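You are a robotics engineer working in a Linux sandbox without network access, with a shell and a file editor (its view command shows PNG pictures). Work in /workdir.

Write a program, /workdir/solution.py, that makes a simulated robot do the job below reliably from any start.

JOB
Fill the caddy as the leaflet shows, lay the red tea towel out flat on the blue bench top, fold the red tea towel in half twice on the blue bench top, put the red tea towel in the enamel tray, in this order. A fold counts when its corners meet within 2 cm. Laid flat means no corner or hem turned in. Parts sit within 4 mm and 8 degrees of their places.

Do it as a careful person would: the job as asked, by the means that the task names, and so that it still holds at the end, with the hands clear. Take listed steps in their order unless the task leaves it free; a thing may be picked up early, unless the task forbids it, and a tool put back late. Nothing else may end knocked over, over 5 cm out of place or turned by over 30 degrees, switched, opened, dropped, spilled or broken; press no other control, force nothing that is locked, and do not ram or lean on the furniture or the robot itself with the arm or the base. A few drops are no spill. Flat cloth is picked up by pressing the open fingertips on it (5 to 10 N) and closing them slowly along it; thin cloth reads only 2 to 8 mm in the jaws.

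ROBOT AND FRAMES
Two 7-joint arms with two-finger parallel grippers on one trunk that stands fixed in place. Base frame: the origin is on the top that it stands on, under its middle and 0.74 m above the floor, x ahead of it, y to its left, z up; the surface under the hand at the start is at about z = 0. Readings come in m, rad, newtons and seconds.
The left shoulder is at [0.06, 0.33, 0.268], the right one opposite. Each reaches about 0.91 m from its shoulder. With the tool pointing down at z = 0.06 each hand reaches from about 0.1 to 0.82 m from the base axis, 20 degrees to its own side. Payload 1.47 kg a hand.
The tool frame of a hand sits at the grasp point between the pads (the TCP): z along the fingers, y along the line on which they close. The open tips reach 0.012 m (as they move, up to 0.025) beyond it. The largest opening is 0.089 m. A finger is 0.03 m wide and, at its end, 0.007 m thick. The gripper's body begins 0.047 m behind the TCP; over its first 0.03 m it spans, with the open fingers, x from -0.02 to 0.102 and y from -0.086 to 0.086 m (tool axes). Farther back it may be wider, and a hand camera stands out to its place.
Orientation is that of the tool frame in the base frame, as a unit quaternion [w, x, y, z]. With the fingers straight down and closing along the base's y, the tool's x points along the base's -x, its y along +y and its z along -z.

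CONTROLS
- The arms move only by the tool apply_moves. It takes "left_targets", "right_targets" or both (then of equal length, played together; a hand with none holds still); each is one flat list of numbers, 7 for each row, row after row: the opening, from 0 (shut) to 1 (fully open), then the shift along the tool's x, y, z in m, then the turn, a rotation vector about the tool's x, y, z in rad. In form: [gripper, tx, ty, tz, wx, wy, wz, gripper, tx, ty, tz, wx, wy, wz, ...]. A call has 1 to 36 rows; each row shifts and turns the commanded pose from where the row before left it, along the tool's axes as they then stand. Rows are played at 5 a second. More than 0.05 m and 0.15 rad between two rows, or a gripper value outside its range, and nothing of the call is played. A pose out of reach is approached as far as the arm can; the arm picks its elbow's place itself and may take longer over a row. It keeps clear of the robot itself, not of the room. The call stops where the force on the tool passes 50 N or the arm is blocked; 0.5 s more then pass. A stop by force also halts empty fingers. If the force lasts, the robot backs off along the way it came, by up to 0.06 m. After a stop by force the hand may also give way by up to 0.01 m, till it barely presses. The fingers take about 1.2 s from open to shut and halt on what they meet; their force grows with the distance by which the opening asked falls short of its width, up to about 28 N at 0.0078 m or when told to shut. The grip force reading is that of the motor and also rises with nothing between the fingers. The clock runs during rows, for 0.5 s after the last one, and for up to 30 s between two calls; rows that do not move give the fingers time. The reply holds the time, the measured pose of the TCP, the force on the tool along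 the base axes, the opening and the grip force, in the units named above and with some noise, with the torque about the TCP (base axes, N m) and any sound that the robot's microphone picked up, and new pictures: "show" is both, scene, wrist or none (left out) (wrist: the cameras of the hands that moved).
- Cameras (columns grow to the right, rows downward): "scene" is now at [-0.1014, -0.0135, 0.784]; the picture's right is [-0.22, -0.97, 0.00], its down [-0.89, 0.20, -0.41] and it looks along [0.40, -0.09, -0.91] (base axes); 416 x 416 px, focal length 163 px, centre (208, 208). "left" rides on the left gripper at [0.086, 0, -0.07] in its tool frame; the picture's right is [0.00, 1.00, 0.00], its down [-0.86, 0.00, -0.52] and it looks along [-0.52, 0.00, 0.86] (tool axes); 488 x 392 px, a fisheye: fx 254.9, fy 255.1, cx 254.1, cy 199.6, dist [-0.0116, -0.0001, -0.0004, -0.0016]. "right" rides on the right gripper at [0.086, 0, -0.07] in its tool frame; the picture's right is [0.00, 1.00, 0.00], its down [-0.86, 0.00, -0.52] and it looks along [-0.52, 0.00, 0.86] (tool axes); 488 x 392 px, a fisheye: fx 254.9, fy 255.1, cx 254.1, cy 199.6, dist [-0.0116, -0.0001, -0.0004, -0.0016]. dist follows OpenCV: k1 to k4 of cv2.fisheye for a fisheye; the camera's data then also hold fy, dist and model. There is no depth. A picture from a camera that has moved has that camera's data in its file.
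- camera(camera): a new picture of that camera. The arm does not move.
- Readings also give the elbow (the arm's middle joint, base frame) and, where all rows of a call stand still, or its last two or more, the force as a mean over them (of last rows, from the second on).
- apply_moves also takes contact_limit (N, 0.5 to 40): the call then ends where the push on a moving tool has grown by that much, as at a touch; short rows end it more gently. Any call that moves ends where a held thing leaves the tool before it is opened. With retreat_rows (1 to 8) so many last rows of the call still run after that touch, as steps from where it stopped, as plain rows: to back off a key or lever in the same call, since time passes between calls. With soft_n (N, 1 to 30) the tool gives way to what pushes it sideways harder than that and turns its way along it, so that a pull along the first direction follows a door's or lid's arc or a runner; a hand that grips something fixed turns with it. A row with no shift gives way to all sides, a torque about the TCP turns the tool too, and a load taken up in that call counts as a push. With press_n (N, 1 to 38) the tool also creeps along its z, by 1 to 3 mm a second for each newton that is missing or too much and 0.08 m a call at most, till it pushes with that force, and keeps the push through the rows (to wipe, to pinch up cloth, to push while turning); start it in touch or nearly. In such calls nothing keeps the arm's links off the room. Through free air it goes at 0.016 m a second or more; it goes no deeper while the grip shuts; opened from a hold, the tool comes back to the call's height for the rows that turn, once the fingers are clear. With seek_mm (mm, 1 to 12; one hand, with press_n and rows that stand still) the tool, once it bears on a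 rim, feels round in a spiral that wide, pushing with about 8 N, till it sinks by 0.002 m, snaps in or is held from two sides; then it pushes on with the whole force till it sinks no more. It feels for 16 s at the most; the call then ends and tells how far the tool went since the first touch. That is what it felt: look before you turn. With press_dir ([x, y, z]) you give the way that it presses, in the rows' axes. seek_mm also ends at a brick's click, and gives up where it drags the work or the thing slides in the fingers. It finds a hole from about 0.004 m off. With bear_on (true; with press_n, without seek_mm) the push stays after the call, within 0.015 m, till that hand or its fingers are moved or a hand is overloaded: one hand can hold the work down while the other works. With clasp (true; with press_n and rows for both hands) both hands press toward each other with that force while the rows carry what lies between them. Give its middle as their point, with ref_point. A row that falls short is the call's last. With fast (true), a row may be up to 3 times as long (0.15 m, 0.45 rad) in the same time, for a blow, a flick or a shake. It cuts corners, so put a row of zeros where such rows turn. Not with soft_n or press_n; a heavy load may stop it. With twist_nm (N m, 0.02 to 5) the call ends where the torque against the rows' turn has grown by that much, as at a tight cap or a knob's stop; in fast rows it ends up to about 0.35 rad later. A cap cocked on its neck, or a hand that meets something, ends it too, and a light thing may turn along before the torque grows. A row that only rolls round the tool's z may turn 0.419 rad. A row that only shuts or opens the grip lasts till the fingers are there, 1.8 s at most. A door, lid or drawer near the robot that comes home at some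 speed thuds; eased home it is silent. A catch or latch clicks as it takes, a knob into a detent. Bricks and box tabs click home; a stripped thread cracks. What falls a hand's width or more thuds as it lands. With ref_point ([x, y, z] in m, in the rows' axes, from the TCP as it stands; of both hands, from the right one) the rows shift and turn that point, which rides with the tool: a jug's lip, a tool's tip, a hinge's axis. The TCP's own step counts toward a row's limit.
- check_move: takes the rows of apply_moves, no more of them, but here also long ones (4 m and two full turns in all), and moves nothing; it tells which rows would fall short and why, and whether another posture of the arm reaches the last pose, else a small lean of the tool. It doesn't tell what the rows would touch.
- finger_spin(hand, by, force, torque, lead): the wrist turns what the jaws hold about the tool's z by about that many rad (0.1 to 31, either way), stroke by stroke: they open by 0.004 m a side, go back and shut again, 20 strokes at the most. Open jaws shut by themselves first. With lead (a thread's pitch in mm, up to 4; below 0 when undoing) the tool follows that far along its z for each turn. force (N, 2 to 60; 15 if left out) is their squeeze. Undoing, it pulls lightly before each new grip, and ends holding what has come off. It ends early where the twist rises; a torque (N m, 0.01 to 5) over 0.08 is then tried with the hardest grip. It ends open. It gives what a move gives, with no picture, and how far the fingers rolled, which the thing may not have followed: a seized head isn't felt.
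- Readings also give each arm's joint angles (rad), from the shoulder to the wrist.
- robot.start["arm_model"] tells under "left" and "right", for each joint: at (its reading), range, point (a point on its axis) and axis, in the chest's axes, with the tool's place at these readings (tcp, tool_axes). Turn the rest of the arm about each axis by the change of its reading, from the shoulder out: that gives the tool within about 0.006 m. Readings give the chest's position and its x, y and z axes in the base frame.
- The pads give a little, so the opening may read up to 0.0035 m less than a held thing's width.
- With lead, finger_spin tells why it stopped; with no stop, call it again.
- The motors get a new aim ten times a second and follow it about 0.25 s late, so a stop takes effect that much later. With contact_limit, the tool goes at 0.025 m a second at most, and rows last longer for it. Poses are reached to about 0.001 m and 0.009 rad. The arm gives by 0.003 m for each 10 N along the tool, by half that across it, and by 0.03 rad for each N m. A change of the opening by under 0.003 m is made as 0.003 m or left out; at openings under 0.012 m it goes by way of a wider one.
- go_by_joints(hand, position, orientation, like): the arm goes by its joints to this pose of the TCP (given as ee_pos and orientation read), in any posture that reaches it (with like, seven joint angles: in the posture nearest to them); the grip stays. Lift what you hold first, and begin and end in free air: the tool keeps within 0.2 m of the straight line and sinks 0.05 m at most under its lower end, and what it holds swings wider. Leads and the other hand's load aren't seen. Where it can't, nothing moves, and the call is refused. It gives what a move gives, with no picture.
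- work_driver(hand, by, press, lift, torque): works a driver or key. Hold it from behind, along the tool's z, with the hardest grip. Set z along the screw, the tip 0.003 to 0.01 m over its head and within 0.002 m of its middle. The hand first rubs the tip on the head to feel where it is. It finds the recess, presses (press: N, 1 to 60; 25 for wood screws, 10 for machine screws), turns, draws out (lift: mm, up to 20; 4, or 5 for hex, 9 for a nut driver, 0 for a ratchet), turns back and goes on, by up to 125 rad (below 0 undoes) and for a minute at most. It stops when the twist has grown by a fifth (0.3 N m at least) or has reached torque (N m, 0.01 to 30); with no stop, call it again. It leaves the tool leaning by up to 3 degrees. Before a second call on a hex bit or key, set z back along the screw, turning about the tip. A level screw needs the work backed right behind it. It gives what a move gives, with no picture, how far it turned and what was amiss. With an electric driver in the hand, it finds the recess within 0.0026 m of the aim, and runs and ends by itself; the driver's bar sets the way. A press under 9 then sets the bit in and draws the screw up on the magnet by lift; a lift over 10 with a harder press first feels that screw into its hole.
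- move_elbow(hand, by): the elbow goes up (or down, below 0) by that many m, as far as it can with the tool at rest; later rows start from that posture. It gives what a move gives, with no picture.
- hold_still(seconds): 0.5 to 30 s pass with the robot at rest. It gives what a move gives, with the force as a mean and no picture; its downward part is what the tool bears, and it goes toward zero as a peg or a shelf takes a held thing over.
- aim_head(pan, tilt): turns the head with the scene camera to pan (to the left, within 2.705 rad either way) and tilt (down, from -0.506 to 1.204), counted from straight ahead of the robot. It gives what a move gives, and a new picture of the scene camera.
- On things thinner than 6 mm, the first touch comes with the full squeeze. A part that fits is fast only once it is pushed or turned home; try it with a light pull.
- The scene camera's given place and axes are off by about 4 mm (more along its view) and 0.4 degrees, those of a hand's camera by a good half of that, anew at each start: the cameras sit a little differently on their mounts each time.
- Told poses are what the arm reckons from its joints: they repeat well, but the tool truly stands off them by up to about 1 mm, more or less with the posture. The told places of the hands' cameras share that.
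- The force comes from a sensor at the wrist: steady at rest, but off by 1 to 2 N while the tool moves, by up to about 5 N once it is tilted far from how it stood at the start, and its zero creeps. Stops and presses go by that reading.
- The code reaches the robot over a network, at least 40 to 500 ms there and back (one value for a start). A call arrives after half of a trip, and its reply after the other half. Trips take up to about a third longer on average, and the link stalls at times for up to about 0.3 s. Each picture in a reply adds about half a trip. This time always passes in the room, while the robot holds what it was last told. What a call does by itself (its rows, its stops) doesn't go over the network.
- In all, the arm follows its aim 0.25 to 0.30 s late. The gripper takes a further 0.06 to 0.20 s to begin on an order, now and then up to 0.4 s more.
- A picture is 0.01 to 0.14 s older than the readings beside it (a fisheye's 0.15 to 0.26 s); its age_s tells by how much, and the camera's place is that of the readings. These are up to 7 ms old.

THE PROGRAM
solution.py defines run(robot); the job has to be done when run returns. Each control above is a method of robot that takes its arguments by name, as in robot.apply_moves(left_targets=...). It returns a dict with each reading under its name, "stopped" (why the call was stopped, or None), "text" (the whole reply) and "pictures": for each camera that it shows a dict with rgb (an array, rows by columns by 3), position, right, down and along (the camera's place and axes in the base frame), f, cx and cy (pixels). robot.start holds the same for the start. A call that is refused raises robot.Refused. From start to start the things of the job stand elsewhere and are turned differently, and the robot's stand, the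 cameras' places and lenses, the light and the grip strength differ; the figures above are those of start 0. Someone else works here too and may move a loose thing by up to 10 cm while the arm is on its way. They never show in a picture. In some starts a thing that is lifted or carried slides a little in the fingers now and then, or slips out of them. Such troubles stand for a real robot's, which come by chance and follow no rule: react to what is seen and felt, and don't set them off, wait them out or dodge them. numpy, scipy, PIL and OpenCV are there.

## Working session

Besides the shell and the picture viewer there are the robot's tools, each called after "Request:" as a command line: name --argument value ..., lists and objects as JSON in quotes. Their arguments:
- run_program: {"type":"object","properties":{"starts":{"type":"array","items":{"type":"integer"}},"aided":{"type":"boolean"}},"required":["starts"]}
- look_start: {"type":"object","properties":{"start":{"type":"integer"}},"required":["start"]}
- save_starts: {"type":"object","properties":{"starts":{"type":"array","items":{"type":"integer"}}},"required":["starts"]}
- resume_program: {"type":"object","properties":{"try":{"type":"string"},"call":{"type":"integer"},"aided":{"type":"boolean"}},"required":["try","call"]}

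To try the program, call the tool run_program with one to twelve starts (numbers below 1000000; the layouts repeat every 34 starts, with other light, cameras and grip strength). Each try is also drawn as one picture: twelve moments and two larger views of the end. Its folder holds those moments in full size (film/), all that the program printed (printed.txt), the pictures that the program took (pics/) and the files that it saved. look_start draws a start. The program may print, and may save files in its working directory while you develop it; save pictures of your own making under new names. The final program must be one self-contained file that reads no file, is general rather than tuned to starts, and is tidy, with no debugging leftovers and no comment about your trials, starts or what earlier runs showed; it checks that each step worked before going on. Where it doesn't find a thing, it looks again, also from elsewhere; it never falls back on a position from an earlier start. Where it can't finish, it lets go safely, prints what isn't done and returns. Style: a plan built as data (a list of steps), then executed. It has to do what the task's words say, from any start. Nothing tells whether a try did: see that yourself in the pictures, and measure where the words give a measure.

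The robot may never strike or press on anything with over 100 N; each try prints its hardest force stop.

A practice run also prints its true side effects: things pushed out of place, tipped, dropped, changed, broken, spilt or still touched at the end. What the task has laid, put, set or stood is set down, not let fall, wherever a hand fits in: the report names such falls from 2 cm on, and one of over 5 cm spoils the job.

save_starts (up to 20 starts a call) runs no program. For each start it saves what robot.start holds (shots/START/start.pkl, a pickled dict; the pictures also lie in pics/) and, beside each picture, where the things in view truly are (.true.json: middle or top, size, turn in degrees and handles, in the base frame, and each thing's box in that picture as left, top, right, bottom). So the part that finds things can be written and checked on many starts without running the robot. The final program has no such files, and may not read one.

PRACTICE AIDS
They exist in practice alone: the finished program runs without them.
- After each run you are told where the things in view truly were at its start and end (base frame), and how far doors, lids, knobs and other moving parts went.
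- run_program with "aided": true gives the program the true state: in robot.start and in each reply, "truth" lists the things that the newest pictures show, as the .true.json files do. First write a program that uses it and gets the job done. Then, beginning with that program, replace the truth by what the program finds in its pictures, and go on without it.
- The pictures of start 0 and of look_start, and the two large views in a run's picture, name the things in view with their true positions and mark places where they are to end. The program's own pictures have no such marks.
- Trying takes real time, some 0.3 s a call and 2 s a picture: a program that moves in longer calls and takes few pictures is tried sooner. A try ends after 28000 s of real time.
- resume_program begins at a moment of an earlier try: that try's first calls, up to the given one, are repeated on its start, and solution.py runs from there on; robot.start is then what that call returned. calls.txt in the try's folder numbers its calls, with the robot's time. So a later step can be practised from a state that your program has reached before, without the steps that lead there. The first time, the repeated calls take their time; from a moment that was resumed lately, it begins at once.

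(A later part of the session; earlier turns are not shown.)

```bash
cd /workdir && cat dev/src/10_core.py dev/src/20_view.py dev/src/30_caddy.py
```

```text
"""Fill the sauce caddy, lay the tea towel flat, fold it twice and put it in the enamel tray.

Lengths are in metres and angles in radians, in the robot's base frame.
"""
import re
from collections import namedtuple
from contextlib import suppress
from functools import partial
from itertools import cycle, islice, product

import cv2
import numpy as np
from scipy.optimize import least_squares
from scipy.spatial.distance import cdist
from scipy.spatial.transform import Rotation

rad = np.radians
LEFT, RIGHT = HANDS = ("left", "right")
OPEN = 0.089            # widest opening of the jaws
ELBOW_BACK = -0.075     # the elbows stay ahead of this x, clear of what stands behind the robot


class Failed(Exception):
    """A step cannot go on as planned."""


class Cramped(Failed):
    """An elbow would go too far back."""


# ---------------------------------------------------------------- geometry

def vec(*values):
    return np.hstack(values).astype(float)


def length(v):
    return float(np.linalg.norm(v))


def unit(v):
    return np.asarray(v, float) / length(v)


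def heading(v):
    return float(np.arctan2(v[1], v[0]))


def ray(angle):
    return vec(np.cos(angle), np.sin(angle))


def turned(points, angle):
    c, s = np.cos(angle), np.sin(angle)
    return np.asarray(points, float) @ np.array([[c, s], [-s, c]])


def across(v):
    """The direction a quarter turn to the left of v."""
    return vec(-v[1], v[0])


def wrap(angle):
    return (angle + np.pi) % (2 * np.pi) - np.pi


def spin(rotvec):
    return Rotation.from_rotvec(rotvec).as_matrix()


def rotvec_of(matrix):
    return Rotation.from_matrix(matrix).as_rotvec()


def at_height(points, z):
    points = np.asarray(points, float)
    return np.concatenate([points, np.broadcast_to(z, points.shape[:-1])[..., None]], -1)


def leaning(angle, toward):
    """The turn that leans the top of a thing toward a level direction."""
    return spin(angle * vec(across(toward), 0))


def down(yaw, lean=0.0, toward=None):
    """Tool axes with the fingers down and the camera toward yaw; the hand's top leans toward a direction."""
    c, s = np.cos(yaw), np.sin(yaw)
    return leaning(lean, ray(yaw) if toward is None else toward) @ np.array([[c, s, 0], [s, -c, 0], [0, 0, -1.0]])


def yaw_of(axes):
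    return heading(axes[:2, 0] + across(axes[:2, 1]))


def lean_of(axes):
    """How far the hand's top leans toward its camera."""
    return -np.arcsin(axes[2, 0])


def tip_reach(width):
    """How far the fingertips stand beyond the TCP at this opening."""
    return 0.026 - 0.013 * (width / OPEN) ** 2.5


Pose = namedtuple("Pose", "point axes width", defaults=[None])


def raised(pose, by):
    return pose._replace(point=pose.point + (0, 0, by))


def at_level(pose, z):
    return raised(pose, z - pose.point[2])


def steps_needed(a, b, step, turn):
    return int(np.ceil(max(length(b.point - a.point) / step, length(rotvec_of(b.axes @ a.axes.T)) / turn, 1)))


def between(a, b, count):
    """Poses at even steps in a straight line, from after one pose up to another."""
    turn, width = rotvec_of(b.axes @ a.axes.T), a.width if b.width is None else b.width
    return [Pose(a.point + (b.point - a.point) * t, spin(turn * t) @ a.axes, width)
            for t in np.arange(1, count + 1) / count]


# ---------------------------------------------------------------- the robot

class Arm:
    """Kinematic model of one arm, to choose postures and to foresee where the links will go."""

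    def __init__(self, start, hand):
        model, chest = start["arm_model"][hand], np.array(start["chest position"])
        self.zero, self.limits = np.array(model["at"]), np.array(model["range"])
        self.axes = np.array([unit(axis) for axis in model["axis"]])
        self.points = np.array(model["point"]) + chest
        self.tool = Pose(np.array(model["tcp"]) + chest, np.array(model["tool_axes"]).T)
        self.base = self.points[0, :2]
        self.sign = 1 if hand == RIGHT else -1

    def links(self, joints):
        """The tool's pose, and a point and the axis of each joint."""
        turns = spin(self.axes * (joints - self.zero)[:, None])
        frame, shift, points, axes = np.eye(3), np.zeros(3), [], []
        for point, axis, turn in zip(self.points, self.axes, turns):
            points.append(frame @ point + shift)
            axes.append(frame @ axis)
            shift, frame = shift + frame @ (point - turn @ point), frame @ turn
        return Pose(frame @ self.tool.point + shift, frame @ self.tool.axes), np.array(points), np.array(axes)

    def solve(self, joints, pose, swing=None):
        """Joints for a pose, by least motion from the given ones; swing puts the elbow that far to the left."""
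        side = vec(across(unit(pose.point[:2] - self.base)), 0)
        for _ in range(60):
            tool, points, axes = self.links(joints)
            error = vec(pose.point - tool.point, rotvec_of(pose.axes @ tool.axes.T))
            jacobian = np.vstack([np.cross(axes, tool.point - points).T, axes.T])
            if swing is not None:
                error = vec(error, np.clip(swing - (points[3] - points[1]) @ side, -0.02, 0.02))
                jacobian = np.vstack([jacobian, vec(np.cross(axes[:3], points[3] - points[:3]) @ side, 0, 0, 0, 0)])
            if np.abs(error).max() < 5e-4:
                return joints
            step = jacobian.T @ np.linalg.solve(jacobian @ jacobian.T + 1e-4 * np.eye(len(error)), error)
            joints = joints + step * min(1, 0.25 / np.abs(step).max())
        return None

    def posture(self, pose, swing=0.0):
        """Joints for a pose with the elbow up, swung outward where it would stand too far back."""
        bearing = heading(pose.point[:2] - self.base)
        joints = vec(self.sign * bearing, 0.1, 0, 2.0, 0, 1.1, -self.sign * wrap(yaw_of(pose.axes) - bearing))
        for extra in np.arange(0, 0.13, 0.04):
            joints = self.solve(joints, pose, swing - np.sign(bearing) * extra)
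            if not self.allows(joints, 0.05):
                return None
            if self.elbow_room(joints) > 0.02:
                return joints
        return None

    def allows(self, joints, margin):
        return joints is not None and min(*(joints - self.limits[:, 0]), *(self.limits[:, 1] - joints)) > margin

    def elbow_room(self, joints):
        return self.links(joints)[1][3, 0] - ELBOW_BACK

    def room_along(self, poses, swing=0.0, margin=0.0):
        """The elbow's least room on a way through poses, from the posture at the first; -1 if the arm cannot go it."""
        joints, least = self.posture(poses[0], swing), 0.03
        for a, b in zip(poses, poses[1:]):
            for pose in between(a, b, steps_needed(a, b, 0.08, 0.4)):
                joints = None if joints is None else self.solve(joints, pose)
                if not self.allows(joints, margin):
                    return -1
                least = min(least, self.elbow_room(joints))
        return least

    def best_swing(self, poses):
        """The elbow's swing at a way's start that leaves it the most room on that way."""
        return max((0.0, 0.04, -0.04, 0.08, -0.08), key=partial(self.room_along, poses))

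    def way_round(self, start, goal):
        """The poses by which to go straight to a goal, with the hand turning the way round that its wrist allows."""
        bearings = [heading(pose.point[:2] - self.base) for pose in (start, goal)]
        yaws = [yaw_of(pose.axes) for pose in (start, goal)]
        turn = wrap(yaws[1] - bearings[1]) - wrap(yaws[0] - bearings[0]) + wrap(bearings[1] - bearings[0])
        half = Pose((start.point + goal.point) / 2, spin([0, 0, turn / 2]) @ start.axes, goal.width)
        return [half, goal] if abs(turn) > 2 else [goal]

    def way_up(self, pose):
        """The poses by which an empty hand rises clear and upright; near its base it stays low, for the elbow's sake."""
        (x, y, z), axes, _ = pose
        top = max(z, 0.2 if length((x, y) - self.base) > 0.3 or y < -0.5 else 0.09)
        return [Pose(vec(x, y, min(z + 0.06, top)), axes), Pose(vec(x, y, top), down(yaw_of(axes), max(lean_of(axes), 0)))]

    def balls(self, joints):
        """Centres and radii of balls that fill the arm and its hand."""
        tool, points, _ = self.links(joints)
        hand = tool.point + np.array([[0, 0, -0.27], [0, 0, -0.12], [0, -0.04, -0.07], [0, 0.04, -0.07],
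                                      [0.03, 0, -0.12], [0.082, 0, -0.08]]) @ tool.axes.T
        rods = [(points[1], points[3], 0.055), (points[3], points[5], 0.05), (points[5], points[6], 0.05),
                (*hand[0:2], 0.05), (*hand[2:4], 0.035), (*hand[4:6], 0.028)]
        return (np.vstack([np.linspace(a, b, 9) for a, b, _ in rods]), np.repeat([r for _, _, r in rods], 9))


class Rig:
    """The robot's controls, in terms of poses in the base frame."""

    def __init__(self, robot):
        self.robot, self.reply = robot, robot.start
        self.arms = {hand: Arm(robot.start, hand) for hand in HANDS}
        self.width = {hand: 0.0 if self.read(hand, "finger_force") > 5 else min(OPEN, self.read(hand, "gripper_width"))
                      for hand in HANDS}
        self.mount = {hand: np.zeros(6) for hand in HANDS}

    def read(self, hand, what):
        return self.reply[f"{hand}_{what}"]

    def pose(self, hand):
        w, x, y, z = self.read(hand, "orientation")
        return Pose(np.array(self.read(hand, "ee_pos")), Rotation.from_quat([x, y, z, w]).as_matrix(), self.width[hand])

    def look(self, hand):
        tool = self.pose(hand)._replace(width=self.read(hand, "gripper_width"))
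        return View(self.robot.camera(camera=hand)["pictures"][hand], self.mount[hand], tool)

    def foresee(self, paths):
        """Refuse paths that are out of reach, or on which the arms would meet or an elbow would go too far back."""
        joints = {hand: np.array(self.read(hand, "joint angles")) for hand in HANDS}
        count, rooms = len(next(iter(paths.values()))), []
        for index in [*range(0, count - 1, 2), count - 1]:
            for hand in paths:
                joints[hand] = self.arms[hand].solve(joints[hand], paths[hand][index])
                if joints[hand] is None:
                    raise Failed(f"a pose is out of the {hand} arm's reach")
            (a, ra), (b, rb) = (self.arms[hand].balls(joints[hand]) for hand in HANDS)
            rooms.append([(cdist(a, b) - ra[:, None] - rb).min(),
                          *(self.arms[hand].elbow_room(joints[hand]) for hand in paths)])
        meeting, *cramped = np.min(rooms, 0) < np.minimum(0, vec(rooms[0]) - 0.003)
        if meeting:
            raise Failed("the arms would meet")
        if any(cramped):
            raise Cramped("an elbow has no room for a move")

    def play(self, paths, **options):
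        """Play one row between each two poses of each hand's path. With contact_limit, tells if it touched."""
        self.foresee(paths)
        rows = {hand: [vec(b.width / OPEN, a.axes.T @ (b.point - a.point), rotvec_of(a.axes.T @ b.axes))
                       for a, b in zip(path, path[1:])] for hand, path in paths.items()}
        laden = any(map(self.holds, paths))
        for first in range(0, len(next(iter(rows.values()))), 36):
            targets = {f"{hand}_targets": vec(*rows[hand][first:first + 36]).tolist() for hand in rows}
            self.reply = self.robot.apply_moves(**targets, **options)
            self.width.update({hand: paths[hand][:first + 37][-1].width for hand in paths})
            stop = self.reply["stopped"]
            if stop and "left the tool" in stop and not laden:      # cloth that only clung to the fingers
                row = first + int(re.search(r"row (\d+)|$", stop)[1] or 1)
                return self.move({hand: path[row:] for hand, path in paths.items()}, **options)
            if stop and ("left the tool" in stop or not {"contact_limit", "seek_mm"} & set(options)):
                raise Failed(stop)
            if stop:
                return True
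            if "out of reach" in self.reply["text"] or "meet the other arm" in self.reply["text"]:
                raise Failed("a pose is out of reach")
        return False

    def move(self, goals, step=0.04, turn=0.14, rest=0, **options):
        """Take each hand through its poses in straight lines, after resting for some rows."""
        paths = {hand: [self.pose(hand)] * (1 + rest) for hand in goals}
        for poses in zip(*goals.values()):
            count = max(steps_needed(path[-1], pose, step, turn) for path, pose in zip(paths.values(), poses))
            for path, pose in zip(paths.values(), poses):
                path += between(path[-1], pose, count)
        return self.play(paths, **options)

    def shift(self, hands, offset, width=None, **options):
        poses = {hand: self.pose(hand) for hand in hands}
        return self.move({hand: [Pose(p.point + offset, p.axes, width)] for hand, p in poses.items()}, **options)

    def rise(self, hands, z, **options):
        """Move hands straight up or down to a height; they lean outward as they go if an elbow needs the room."""
        def goal(hand, lean):
            point, axes, _ = self.pose(hand)
            return Pose(vec(point[:2], z), leaning(lean, unit(point[:2] - self.arms[hand].base)) @ axes)

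        for lean in (0, 0.2, 0.4):
            with suppress(Cramped):
                return self.move({hand: [goal(hand, lean)] for hand in hands}, **options)
        return self.move({hand: [goal(hand, 0.6)] for hand in hands}, **options)

    def swing(self, hand, goal, **options):
        return self.move({hand: self.arms[hand].way_round(self.pose(hand), goal)}, **options)

    def travel(self, hand, goal, swing=0.0):
        """Take an empty hand through free air to a pose, with the arm in a known posture."""
        floor = max(0.12, min(goal.point[2], 0.2))
        if self.pose(hand).point[2] < floor - 0.01:
            self.rise([hand], floor)
        joints = self.arms[hand].posture(goal, swing)
        if joints is None:
            raise Failed(f"a pose is out of the {hand} arm's reach")
        x, y, z, w = Rotation.from_matrix(goal.axes).as_quat()
        try:
            self.reply = self.robot.go_by_joints(hand=hand, position=goal.point.tolist(),
                                                 orientation=[w, x, y, z], like=joints.tolist())
        except self.robot.Refused:
            self.swing(hand, Pose(goal.point, goal.axes))
        if self.reply["stopped"]:
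            raise Failed(self.reply["stopped"])

    def holds(self, hand):
        """Whether shut jaws have something between them; on thin cloth their force reads low."""
        width = self.read(hand, "gripper_width")
        return self.width[hand] == 0 and width > 0.001 and (width < 0.015 or self.read(hand, "finger_force") > 5)

    def withdraw(self, hand):
        self.move({hand: self.arms[hand].way_up(self.pose(hand))})

    def let_go(self, hands):
< truncated lines 338-371 >
...:
    """One picture of a hand's camera, with its colours balanced on the bench top.

    mount corrects the camera's told place: a shift and a turn in the camera's own axes.
    """

    def __init__(self, picture, mount, tool):
        self.picture, self.layers = picture, {}
        self.remount(mount)
        rgb = picture["rgb"].astype(np.float32)
        self.free = self._free_pixels(rgb, tool)
        pixels = self.project(at_height(grid(np.arange(0.1, 0.55, 0.01), np.arange(-0.9, 0.3, 0.01)), 0))
        colours = pick(rgb, pixels)[pick(self.free, pixels) > 0.5]
        bench = colours[(colours[:, 2] > 1.15 * colours[:, 0]) & (colours.max(1) < 250)]
        self.rgb = rgb * np.float32(BENCH_COLOUR / np.median(bench, 0) if len(bench) > 20 else 1)
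        red, green, blue = np.log(cv2.GaussianBlur(self.rgb, (0, 0), 0.7) + 12).transpose(2, 0, 1)
        self.tone = np.dstack([red - green, blue - green, (red + green + blue) / 3 - np.log(BENCH_COLOUR + 12).mean()])

    def _free_pixels(self, rgb, tool):
        """1 where the picture shows the room, 0 on the hand and outside the lens's circle."""
        free = (cv2.erode(cv2.dilate(rgb.max(2), np.ones((5, 5))), np.ones((13, 13))) > 6).astype(np.float32)
        half, tip = tool.width / 2, tip_reach(tool.width)
        for side in (-1, 1):
            finger = [(x, side * (half + y), z) for x in (-0.018, 0.018)
                      for y, z in ((-0.002, tip + 0.002), (0.01, tip + 0.002), (-0.002, -0.045), (0.05, -0.04))]
            pixels = self.project(tool.point + np.array(finger) @ tool.axes.T)
            cv2.fillConvexPoly(free, cv2.convexHull(pixels.astype(np.int32)), 0)
        free[int(self.project(tool.point - 0.038 * tool.axes[:, 2])[1]):] = 0
        return free

    def remount(self, mount):
        told = np.array([self.picture[key] for key in ("right", "down", "along")]).T
        self.eye, self.axes = np.array(self.picture["position"]) + told @ mount[:3], told @ spin(mount[3:])

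    def project(self, points):
        x, y, z = np.moveaxis((points - self.eye) @ self.axes, -1, 0)
        radius = np.hypot(x, y) + 1e-9
        angle = np.arctan2(radius, z)
        scale = angle * np.polyval([*self.picture["dist"][::-1], 1], np.minimum(angle, 1.6) ** 2) / radius
        return np.stack([self.picture["cx"] + self.picture["f"] * x * scale,
                         self.picture["cy"] + self.picture["fy"] * y * scale], -1)

    def like(self, colour):
        """For each pixel, 0 to 1, how well it has a colour."""
        if colour not in self.layers:
            misfit = (((self.tone - colour.middle) / colour.spread) ** 2).sum(2)
            self.layers[colour] = (1 / (1 + (misfit / 7) ** 3)).astype(np.float32)
        return self.layers[colour]

    def at(self, layer, points):
        """A layer's values where points appear, and 1 or 0 for whether each is in sight."""
        pixels = self.project(points)
        return pick(layer, pixels), pick(self.free, pixels)


class Plan:
    """A layer of the views (a function of a view) as it lies on a level plane, seen from above."""

    def __init__(self, views, layer, area, z, step=0.002):
        self.step, self.places = step, grid(np.arange(*area[0], step), np.arange(*area[1], step))
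        values, seen = np.swapaxes([view.at(layer(view), at_height(self.places, z)) for view in views], 0, 1)
        self.seen = seen.max(0)
        self.value = (values * seen).sum(0) / (seen.sum(0) + 1e-3)

    def match(self, inside, size, angles):
        """The (x, y, angle) at which a flat shape fits best, and how well, up to 1."""
        offsets = np.arange(-int(length(size) / 2 / self.step) - 8, 0) * self.step
        offsets = grid(*[vec(offsets, 0, -offsets[::-1])] * 2)
        best = (-1, None)
        for angle in angles:
            local = turned(offsets, -angle)
            shape = inside(local)
            rest = ~shape & (np.abs(local) < np.array(size) / 2 + 0.012).all(-1)
            stencil = (shape / shape.sum() - rest / rest.sum()).astype(np.float32)
            fit = cv2.filter2D((self.value - 0.5) * self.seen, -1, stencil, borderType=cv2.BORDER_CONSTANT)
            if fit.max() > best[0]:
                best = (fit.max(), vec(self.places.reshape(-1, 2)[fit.argmax()], angle))
        return best[1], best[0]


def fit_edges(views, curves, guess, slack, reaches=(5, 3, 2)):
    """Adjust a model's values, each within about its slack, till its curves lie on edges in the views.

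    Gives the values and, for each curve, the share of its points that found an edge.
    """
    values = guess
    for reach in reaches:
        steps, marks = np.arange(-reach - 1, reach + 1.1, 0.25), []
        for view in views:
            pixels = view.project(curves(values, view))
            normals = np.gradient(pixels, axis=-2)[..., ::-1] * [1, -1]
            normals /= np.linalg.norm(normals, axis=-1, keepdims=True)
            tones = pick(view.tone, pixels[..., None, :] + normals[..., None, :] * steps[:, None])
            tones = np.exp(tones[..., 2:] / 2) * np.concatenate([tones[..., :2], 2 + 0 * tones[..., 2:]], -1)
            contrast = np.linalg.norm(tones[..., 8:, :] - tones[..., :-8, :], axis=-1)
            weight = pick(view.free, pixels) * np.clip(contrast.max(-1) / 0.1 - 0.5, 0, 1)
            marks.append((pixels + normals * steps[4:-4][contrast.argmax(-1), None], normals, weight))

        def misses(trial):
            return np.array([((view.project(curves(trial, view)) - edges) * normals).sum(-1)
                             for view, (edges, normals, _) in zip(views, marks)])

        weights = np.array([weight for *_, weight in marks])
        values = least_squares(lambda trial: vec(weights.ravel() * np.arctan(misses(trial).ravel() / reach * 2) * reach,
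                                                 (trial - guess) / slack * 2), values, x_scale=slack).x
    return values, (weights * (np.abs(misses(values)) < 1.2)).mean(-1).max(0)


# ---------------------------------------------------------------- seeing the caddy and its parts

UP = vec(0, 0, 1)
Kind = namedtuple("Kind", "radius side painted height grip_z hole_radius")
BOTTLE = Kind(radius=0.021, side=0.09, painted=0.09, height=0.13, grip_z=0.087, hole_radius=0.0217)
POT = Kind(radius=0.016, side=0.066, painted=0.046, height=0.07, grip_z=0.06, hole_radius=0.0167)
CADDY_SIZE, CADDY_TOP, CADDY_FLOOR = vec(0.12, 0.188), 0.034, 0.008
SHEET_WIDTH, SHEET_TOP, SHEET_SLOPE = 0.42, 0.265, 0.5      # the leaflet leans back by that much of its height
WOOD = Colour((0.12, -0.15, -0.12), (0.06, 0.075, 0.19))
CHROME = Colour((-0.09, 0.05, 0.33), (0.05, 0.045, 0.27))

# What the leaflet shows: each part with its hole, in the caddy's own frame, and its colour.
Part = namedtuple("Part", "name kind hole colour")
LEAFLET = [
    Part("relish bottle", BOTTLE, (-0.031, 0.0627), Colour((0.2, -0.04, -0.7), (0.12, 0.1, 0.2))),
    Part("mustard bottle", BOTTLE, (-0.031, 0), Colour((0.12, -1.05, -0.22), (0.08, 0.3, 0.25))),
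    Part("tomato sauce bottle", BOTTLE, (-0.031, -0.0627), Colour((0.9, 0.04, -0.62), (0.2, 0.1, 0.25))),
    Part("herb pot", POT, (0.031, 0.0627), Colour((-0.56, -0.1, -0.58), (0.11, 0.1, 0.25))),
    Part("pepper pot", POT, (0.031, 0), Colour((-0.25, 0.18, -0.85), (0.12, 0.08, 0.22))),
    Part("salt pot", POT, (0.031, -0.0627), Colour((-0.11, 0.07, 0.05), (0.055, 0.04, 0.22))),
]
Found = namedtuple("Found", "foot axis score")      # the middle of a part's bottom, and the way to its top
PLAIN = 0.62        # the score from which a part is plain to see


def hole_of(part, caddy):
    return caddy[:2] + turned(part.hole, caddy[2])


def rims(parts, caddy):
    return at_height([circle(hole_of(part, caddy), part.kind.hole_radius) for part in parts], CADDY_TOP)


def fit_caddy(views, empty, caddy):
    """The caddy's (x, y, angle) near a guess, measured on the holes still empty; or None."""
    caddy, found = fit_edges(views, lambda values, view: rims(empty, values), caddy, vec(0.005, 0.005, 0.02))
    return caddy if found[0] > 0.7 or found.mean() > 0.6 else None


def match_caddy(views, last=None):
    """The caddy's rough (x, y, angle) by its wood; if it was seen before, it has not been turned round."""
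    def wood(local):
        holes = [np.linalg.norm(local - part.hole, axis=-1) < part.kind.hole_radius for part in LEAFLET]
        return (np.abs(local) < CADDY_SIZE / 2).all(-1) & ~np.any(holes, 0)

    angles = rad(np.arange(0, 360, 3)) if last is None else last[2] + rad(np.arange(-60, 61, 3))
    plan = Plan(views, lambda view: view.like(WOOD), ((0.2, 0.65), (-1.0, -0.3)), CADDY_TOP)
    caddy, fit = plan.match(wood, CADDY_SIZE, angles)
    if fit < 0.15:
        raise Failed("the caddy is not in sight")
    return caddy


def calibrate_camera(views, caddy):
    """The correction of the camera's mount by which views from several sides agree on the caddy's holes."""
    def curves(values, view):
        view.remount(values[3:])
        return rims(LEAFLET, values)

    values, found = fit_edges(views, curves, vec(caddy, np.zeros(6)), vec(0.01, 0.01, 0.05, [0.002] * 3, [0.005] * 3))
    if found.mean() < 0.8:
        raise Failed("the caddy's holes are not in sight")
    return values[3:]


def find_sheet(views):
    """The middle of the leaflet's lower edge, and the way that it faces."""
    plan = Plan(views, lambda view: 1 - view.like(BENCH), ((-0.02, 0.32), (-1.1, -0.35)), 0, step=0.004)
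    return plan.match(lambda local: (local[..., 0] < 0) & (local[..., 0] > -0.04) & (np.abs(local[..., 1]) < SHEET_WIDTH / 2),
                      (0.056, SHEET_WIDTH), rad(np.arange(-20, 21, 2)))[0]


def facing(view, feet, axis, kind):
    """For parts at feet: the directions toward the camera and to the side, and the sine and cosine of the view."""
    sight = view.eye - feet - axis * kind.side / 2
    sight /= np.linalg.norm(sight, axis=-1, keepdims=True)
    side = np.cross(axis, sight)
    sine = np.linalg.norm(side, axis=-1, keepdims=True) + 1e-6
    return np.cross(side / sine, axis), side / sine, sine[..., 0], sight @ axis


def top_colour(part):
    return part.colour if part.kind is BOTTLE else CHROME


def flank_colour(part, axis):
    """A lying part's flank is lit by the sky and looks lighter and less blue."""
    middle, spread = part.colour
    return part.colour if axis[2] or part.kind is BOTTLE else Colour(tuple(middle + spread * vec(1, -1.3, 1.4)), spread)


def likeness(views, part, feet, axis):
    """How well the views show the part at each of the feet: its colours within its outline and not around it."""
    kind, r = part.kind, part.kind.radius
    flank = [(*(r * ray(a)), z * kind.painted) for a in (-0.8, 0, 0.8) for z in (0.1, 0.35, 0.6, 0.9)]
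    top = [(*point, kind.side + (0.004 if axis[2] else -0.006)) for point in circle((0, 0), 0.6 * r, 6)]
    top += [(0, 0, z) for z in (0.1, 0.11, 0.12) if kind is BOTTLE]
    ring = [(0, side * (r + 0.006), z * kind.side) for side in (-1, 1) for z in (0.15, 0.5, 0.9)]
    if axis[2]:
        ring += [(r + 0.006, 0, -0.004), (-r - 0.006, 0, kind.side + 0.01)]
    else:
        ring += [(0, side * 0.013, z) for side in (-1, 1) for z in (-0.012, max(kind.height - 0.004, kind.side + 0.016))]
        ring += [(0, 0, -0.014), (0, 0, kind.height + 0.014)]
    sums = np.zeros((2, 3, len(feet)))
    for view in views:
        front, side, sine, cosine = facing(view, feet, axis, kind)
        body, lid = view.like(flank_colour(part, axis)), view.like(top_colour(part))
        for row, (samples, layer, weight) in enumerate([(flank, body, sine ** 2), (top, lid, cosine > -0.3),
                                                        (ring, np.maximum(body, lid), 1)]):
            f, s, z = np.array(samples).T[..., None, None]
            value, seen = view.at(layer, feet + f * front + s * side + z * axis)
            sums[:, row] += (value * seen).mean(0) * weight, seen.mean(0) * weight
    flank, top, ring = sums[0] / (sums[1] + [[0.02], [0.1], [0.1]])
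    return np.sqrt((flank + 0.02) * (top + 0.02)) - 0.7 * ring


def likeliest(views, part, feet, axes, free):
    """The best of some places and directions for a part whose middle and top are to be on free places too."""
    scores = np.array([likeness(views, part, feet, axis)
                       * np.all([free((feet + axis * z)[:, :2]) for z in (part.kind.side / 2, part.kind.side)], 0)
                       for axis in axes])
    which, where = np.unravel_index(scores.argmax(), scores.shape)
    return Found(feet[where], axes[which], scores.max())


def fit_part(views, part, found):
    """A found part's place, measured on its two sides and the front of its bottom."""
    kind, heights, arc = part.kind, np.linspace(0.012, part.kind.side - 0.008, 12), np.linspace(-1.2, 1.2, 12)
    lines = [(0 * arc, 0 * arc + 1, heights), (0 * arc, 0 * arc - 1, heights), (np.cos(arc), np.sin(arc), 0 * arc + 0.001)]

    def pose(values):
        return Found(found.foot + vec(values[:2], 0), spin(values[2] * UP) @ found.axis, found.score)

    def outline(values, view):
        foot, axis, _ = pose(values)
        front, side, _, _ = facing(view, foot, axis, kind)
        return np.array([foot + kind.radius * (np.outer(f, front) + np.outer(s, side)) + np.outer(z, axis)
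                         for f, s, z in lines])

    return pose(fit_edges(views, outline, np.zeros(3), vec(0.004, 0.004, 0.1), (4, 3, 2))[0])


def find_part(views, part, free):
    """Where a part stands, or lies, if that fits clearly better; free tells which places on the bench it could be at."""
    places = grid(np.arange(0.06, 0.6, 0.006), np.arange(-0.99, -0.25, 0.006)).reshape(-1, 2)
    places, near = places[free(places)], at_height(grid(*[np.arange(-0.006, 0.0061, 0.002)] * 2).reshape(-1, 2), 0)
    best = likeliest(views, part, at_height(places, 0), [UP], free)
    best = likeliest(views, part, best.foot + near, [UP], free)
    if best.score < PLAIN:
        lying = likeliest(views, part, at_height(places, part.kind.radius), at_height(circle((0, 0), 1, 24), 0), free)
        lying = likeliest(views, part, lying.foot + near, [spin(turn * UP) @ lying.axis for turn in (-0.1, 0, 0.1)], free)
        best = lying if lying.score > best.score + 0.11 else best
    return fit_part(views, part, best)


def middle_of(part, found):
    return (found.foot + found.axis * part.kind.side / 2)[:2]


def find_parts(views, parts, free):
    """Where each part is; of two that seem to be in one place, the less likely one is sought elsewhere."""
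    def untaken(places):
        return free(places) & (cdist(places, np.reshape(taken, (-1, 2))) > 0.025).all(1)

    finds, taken = {part: find_part(views, part, free) for part in parts}, []
    for part in sorted(parts, key=lambda part: -finds[part].score):
        if not untaken(middle_of(part, finds[part])[None]):
            finds[part] = find_part(views, part, untaken)
        taken.append(middle_of(part, finds[part]))
    return finds
```

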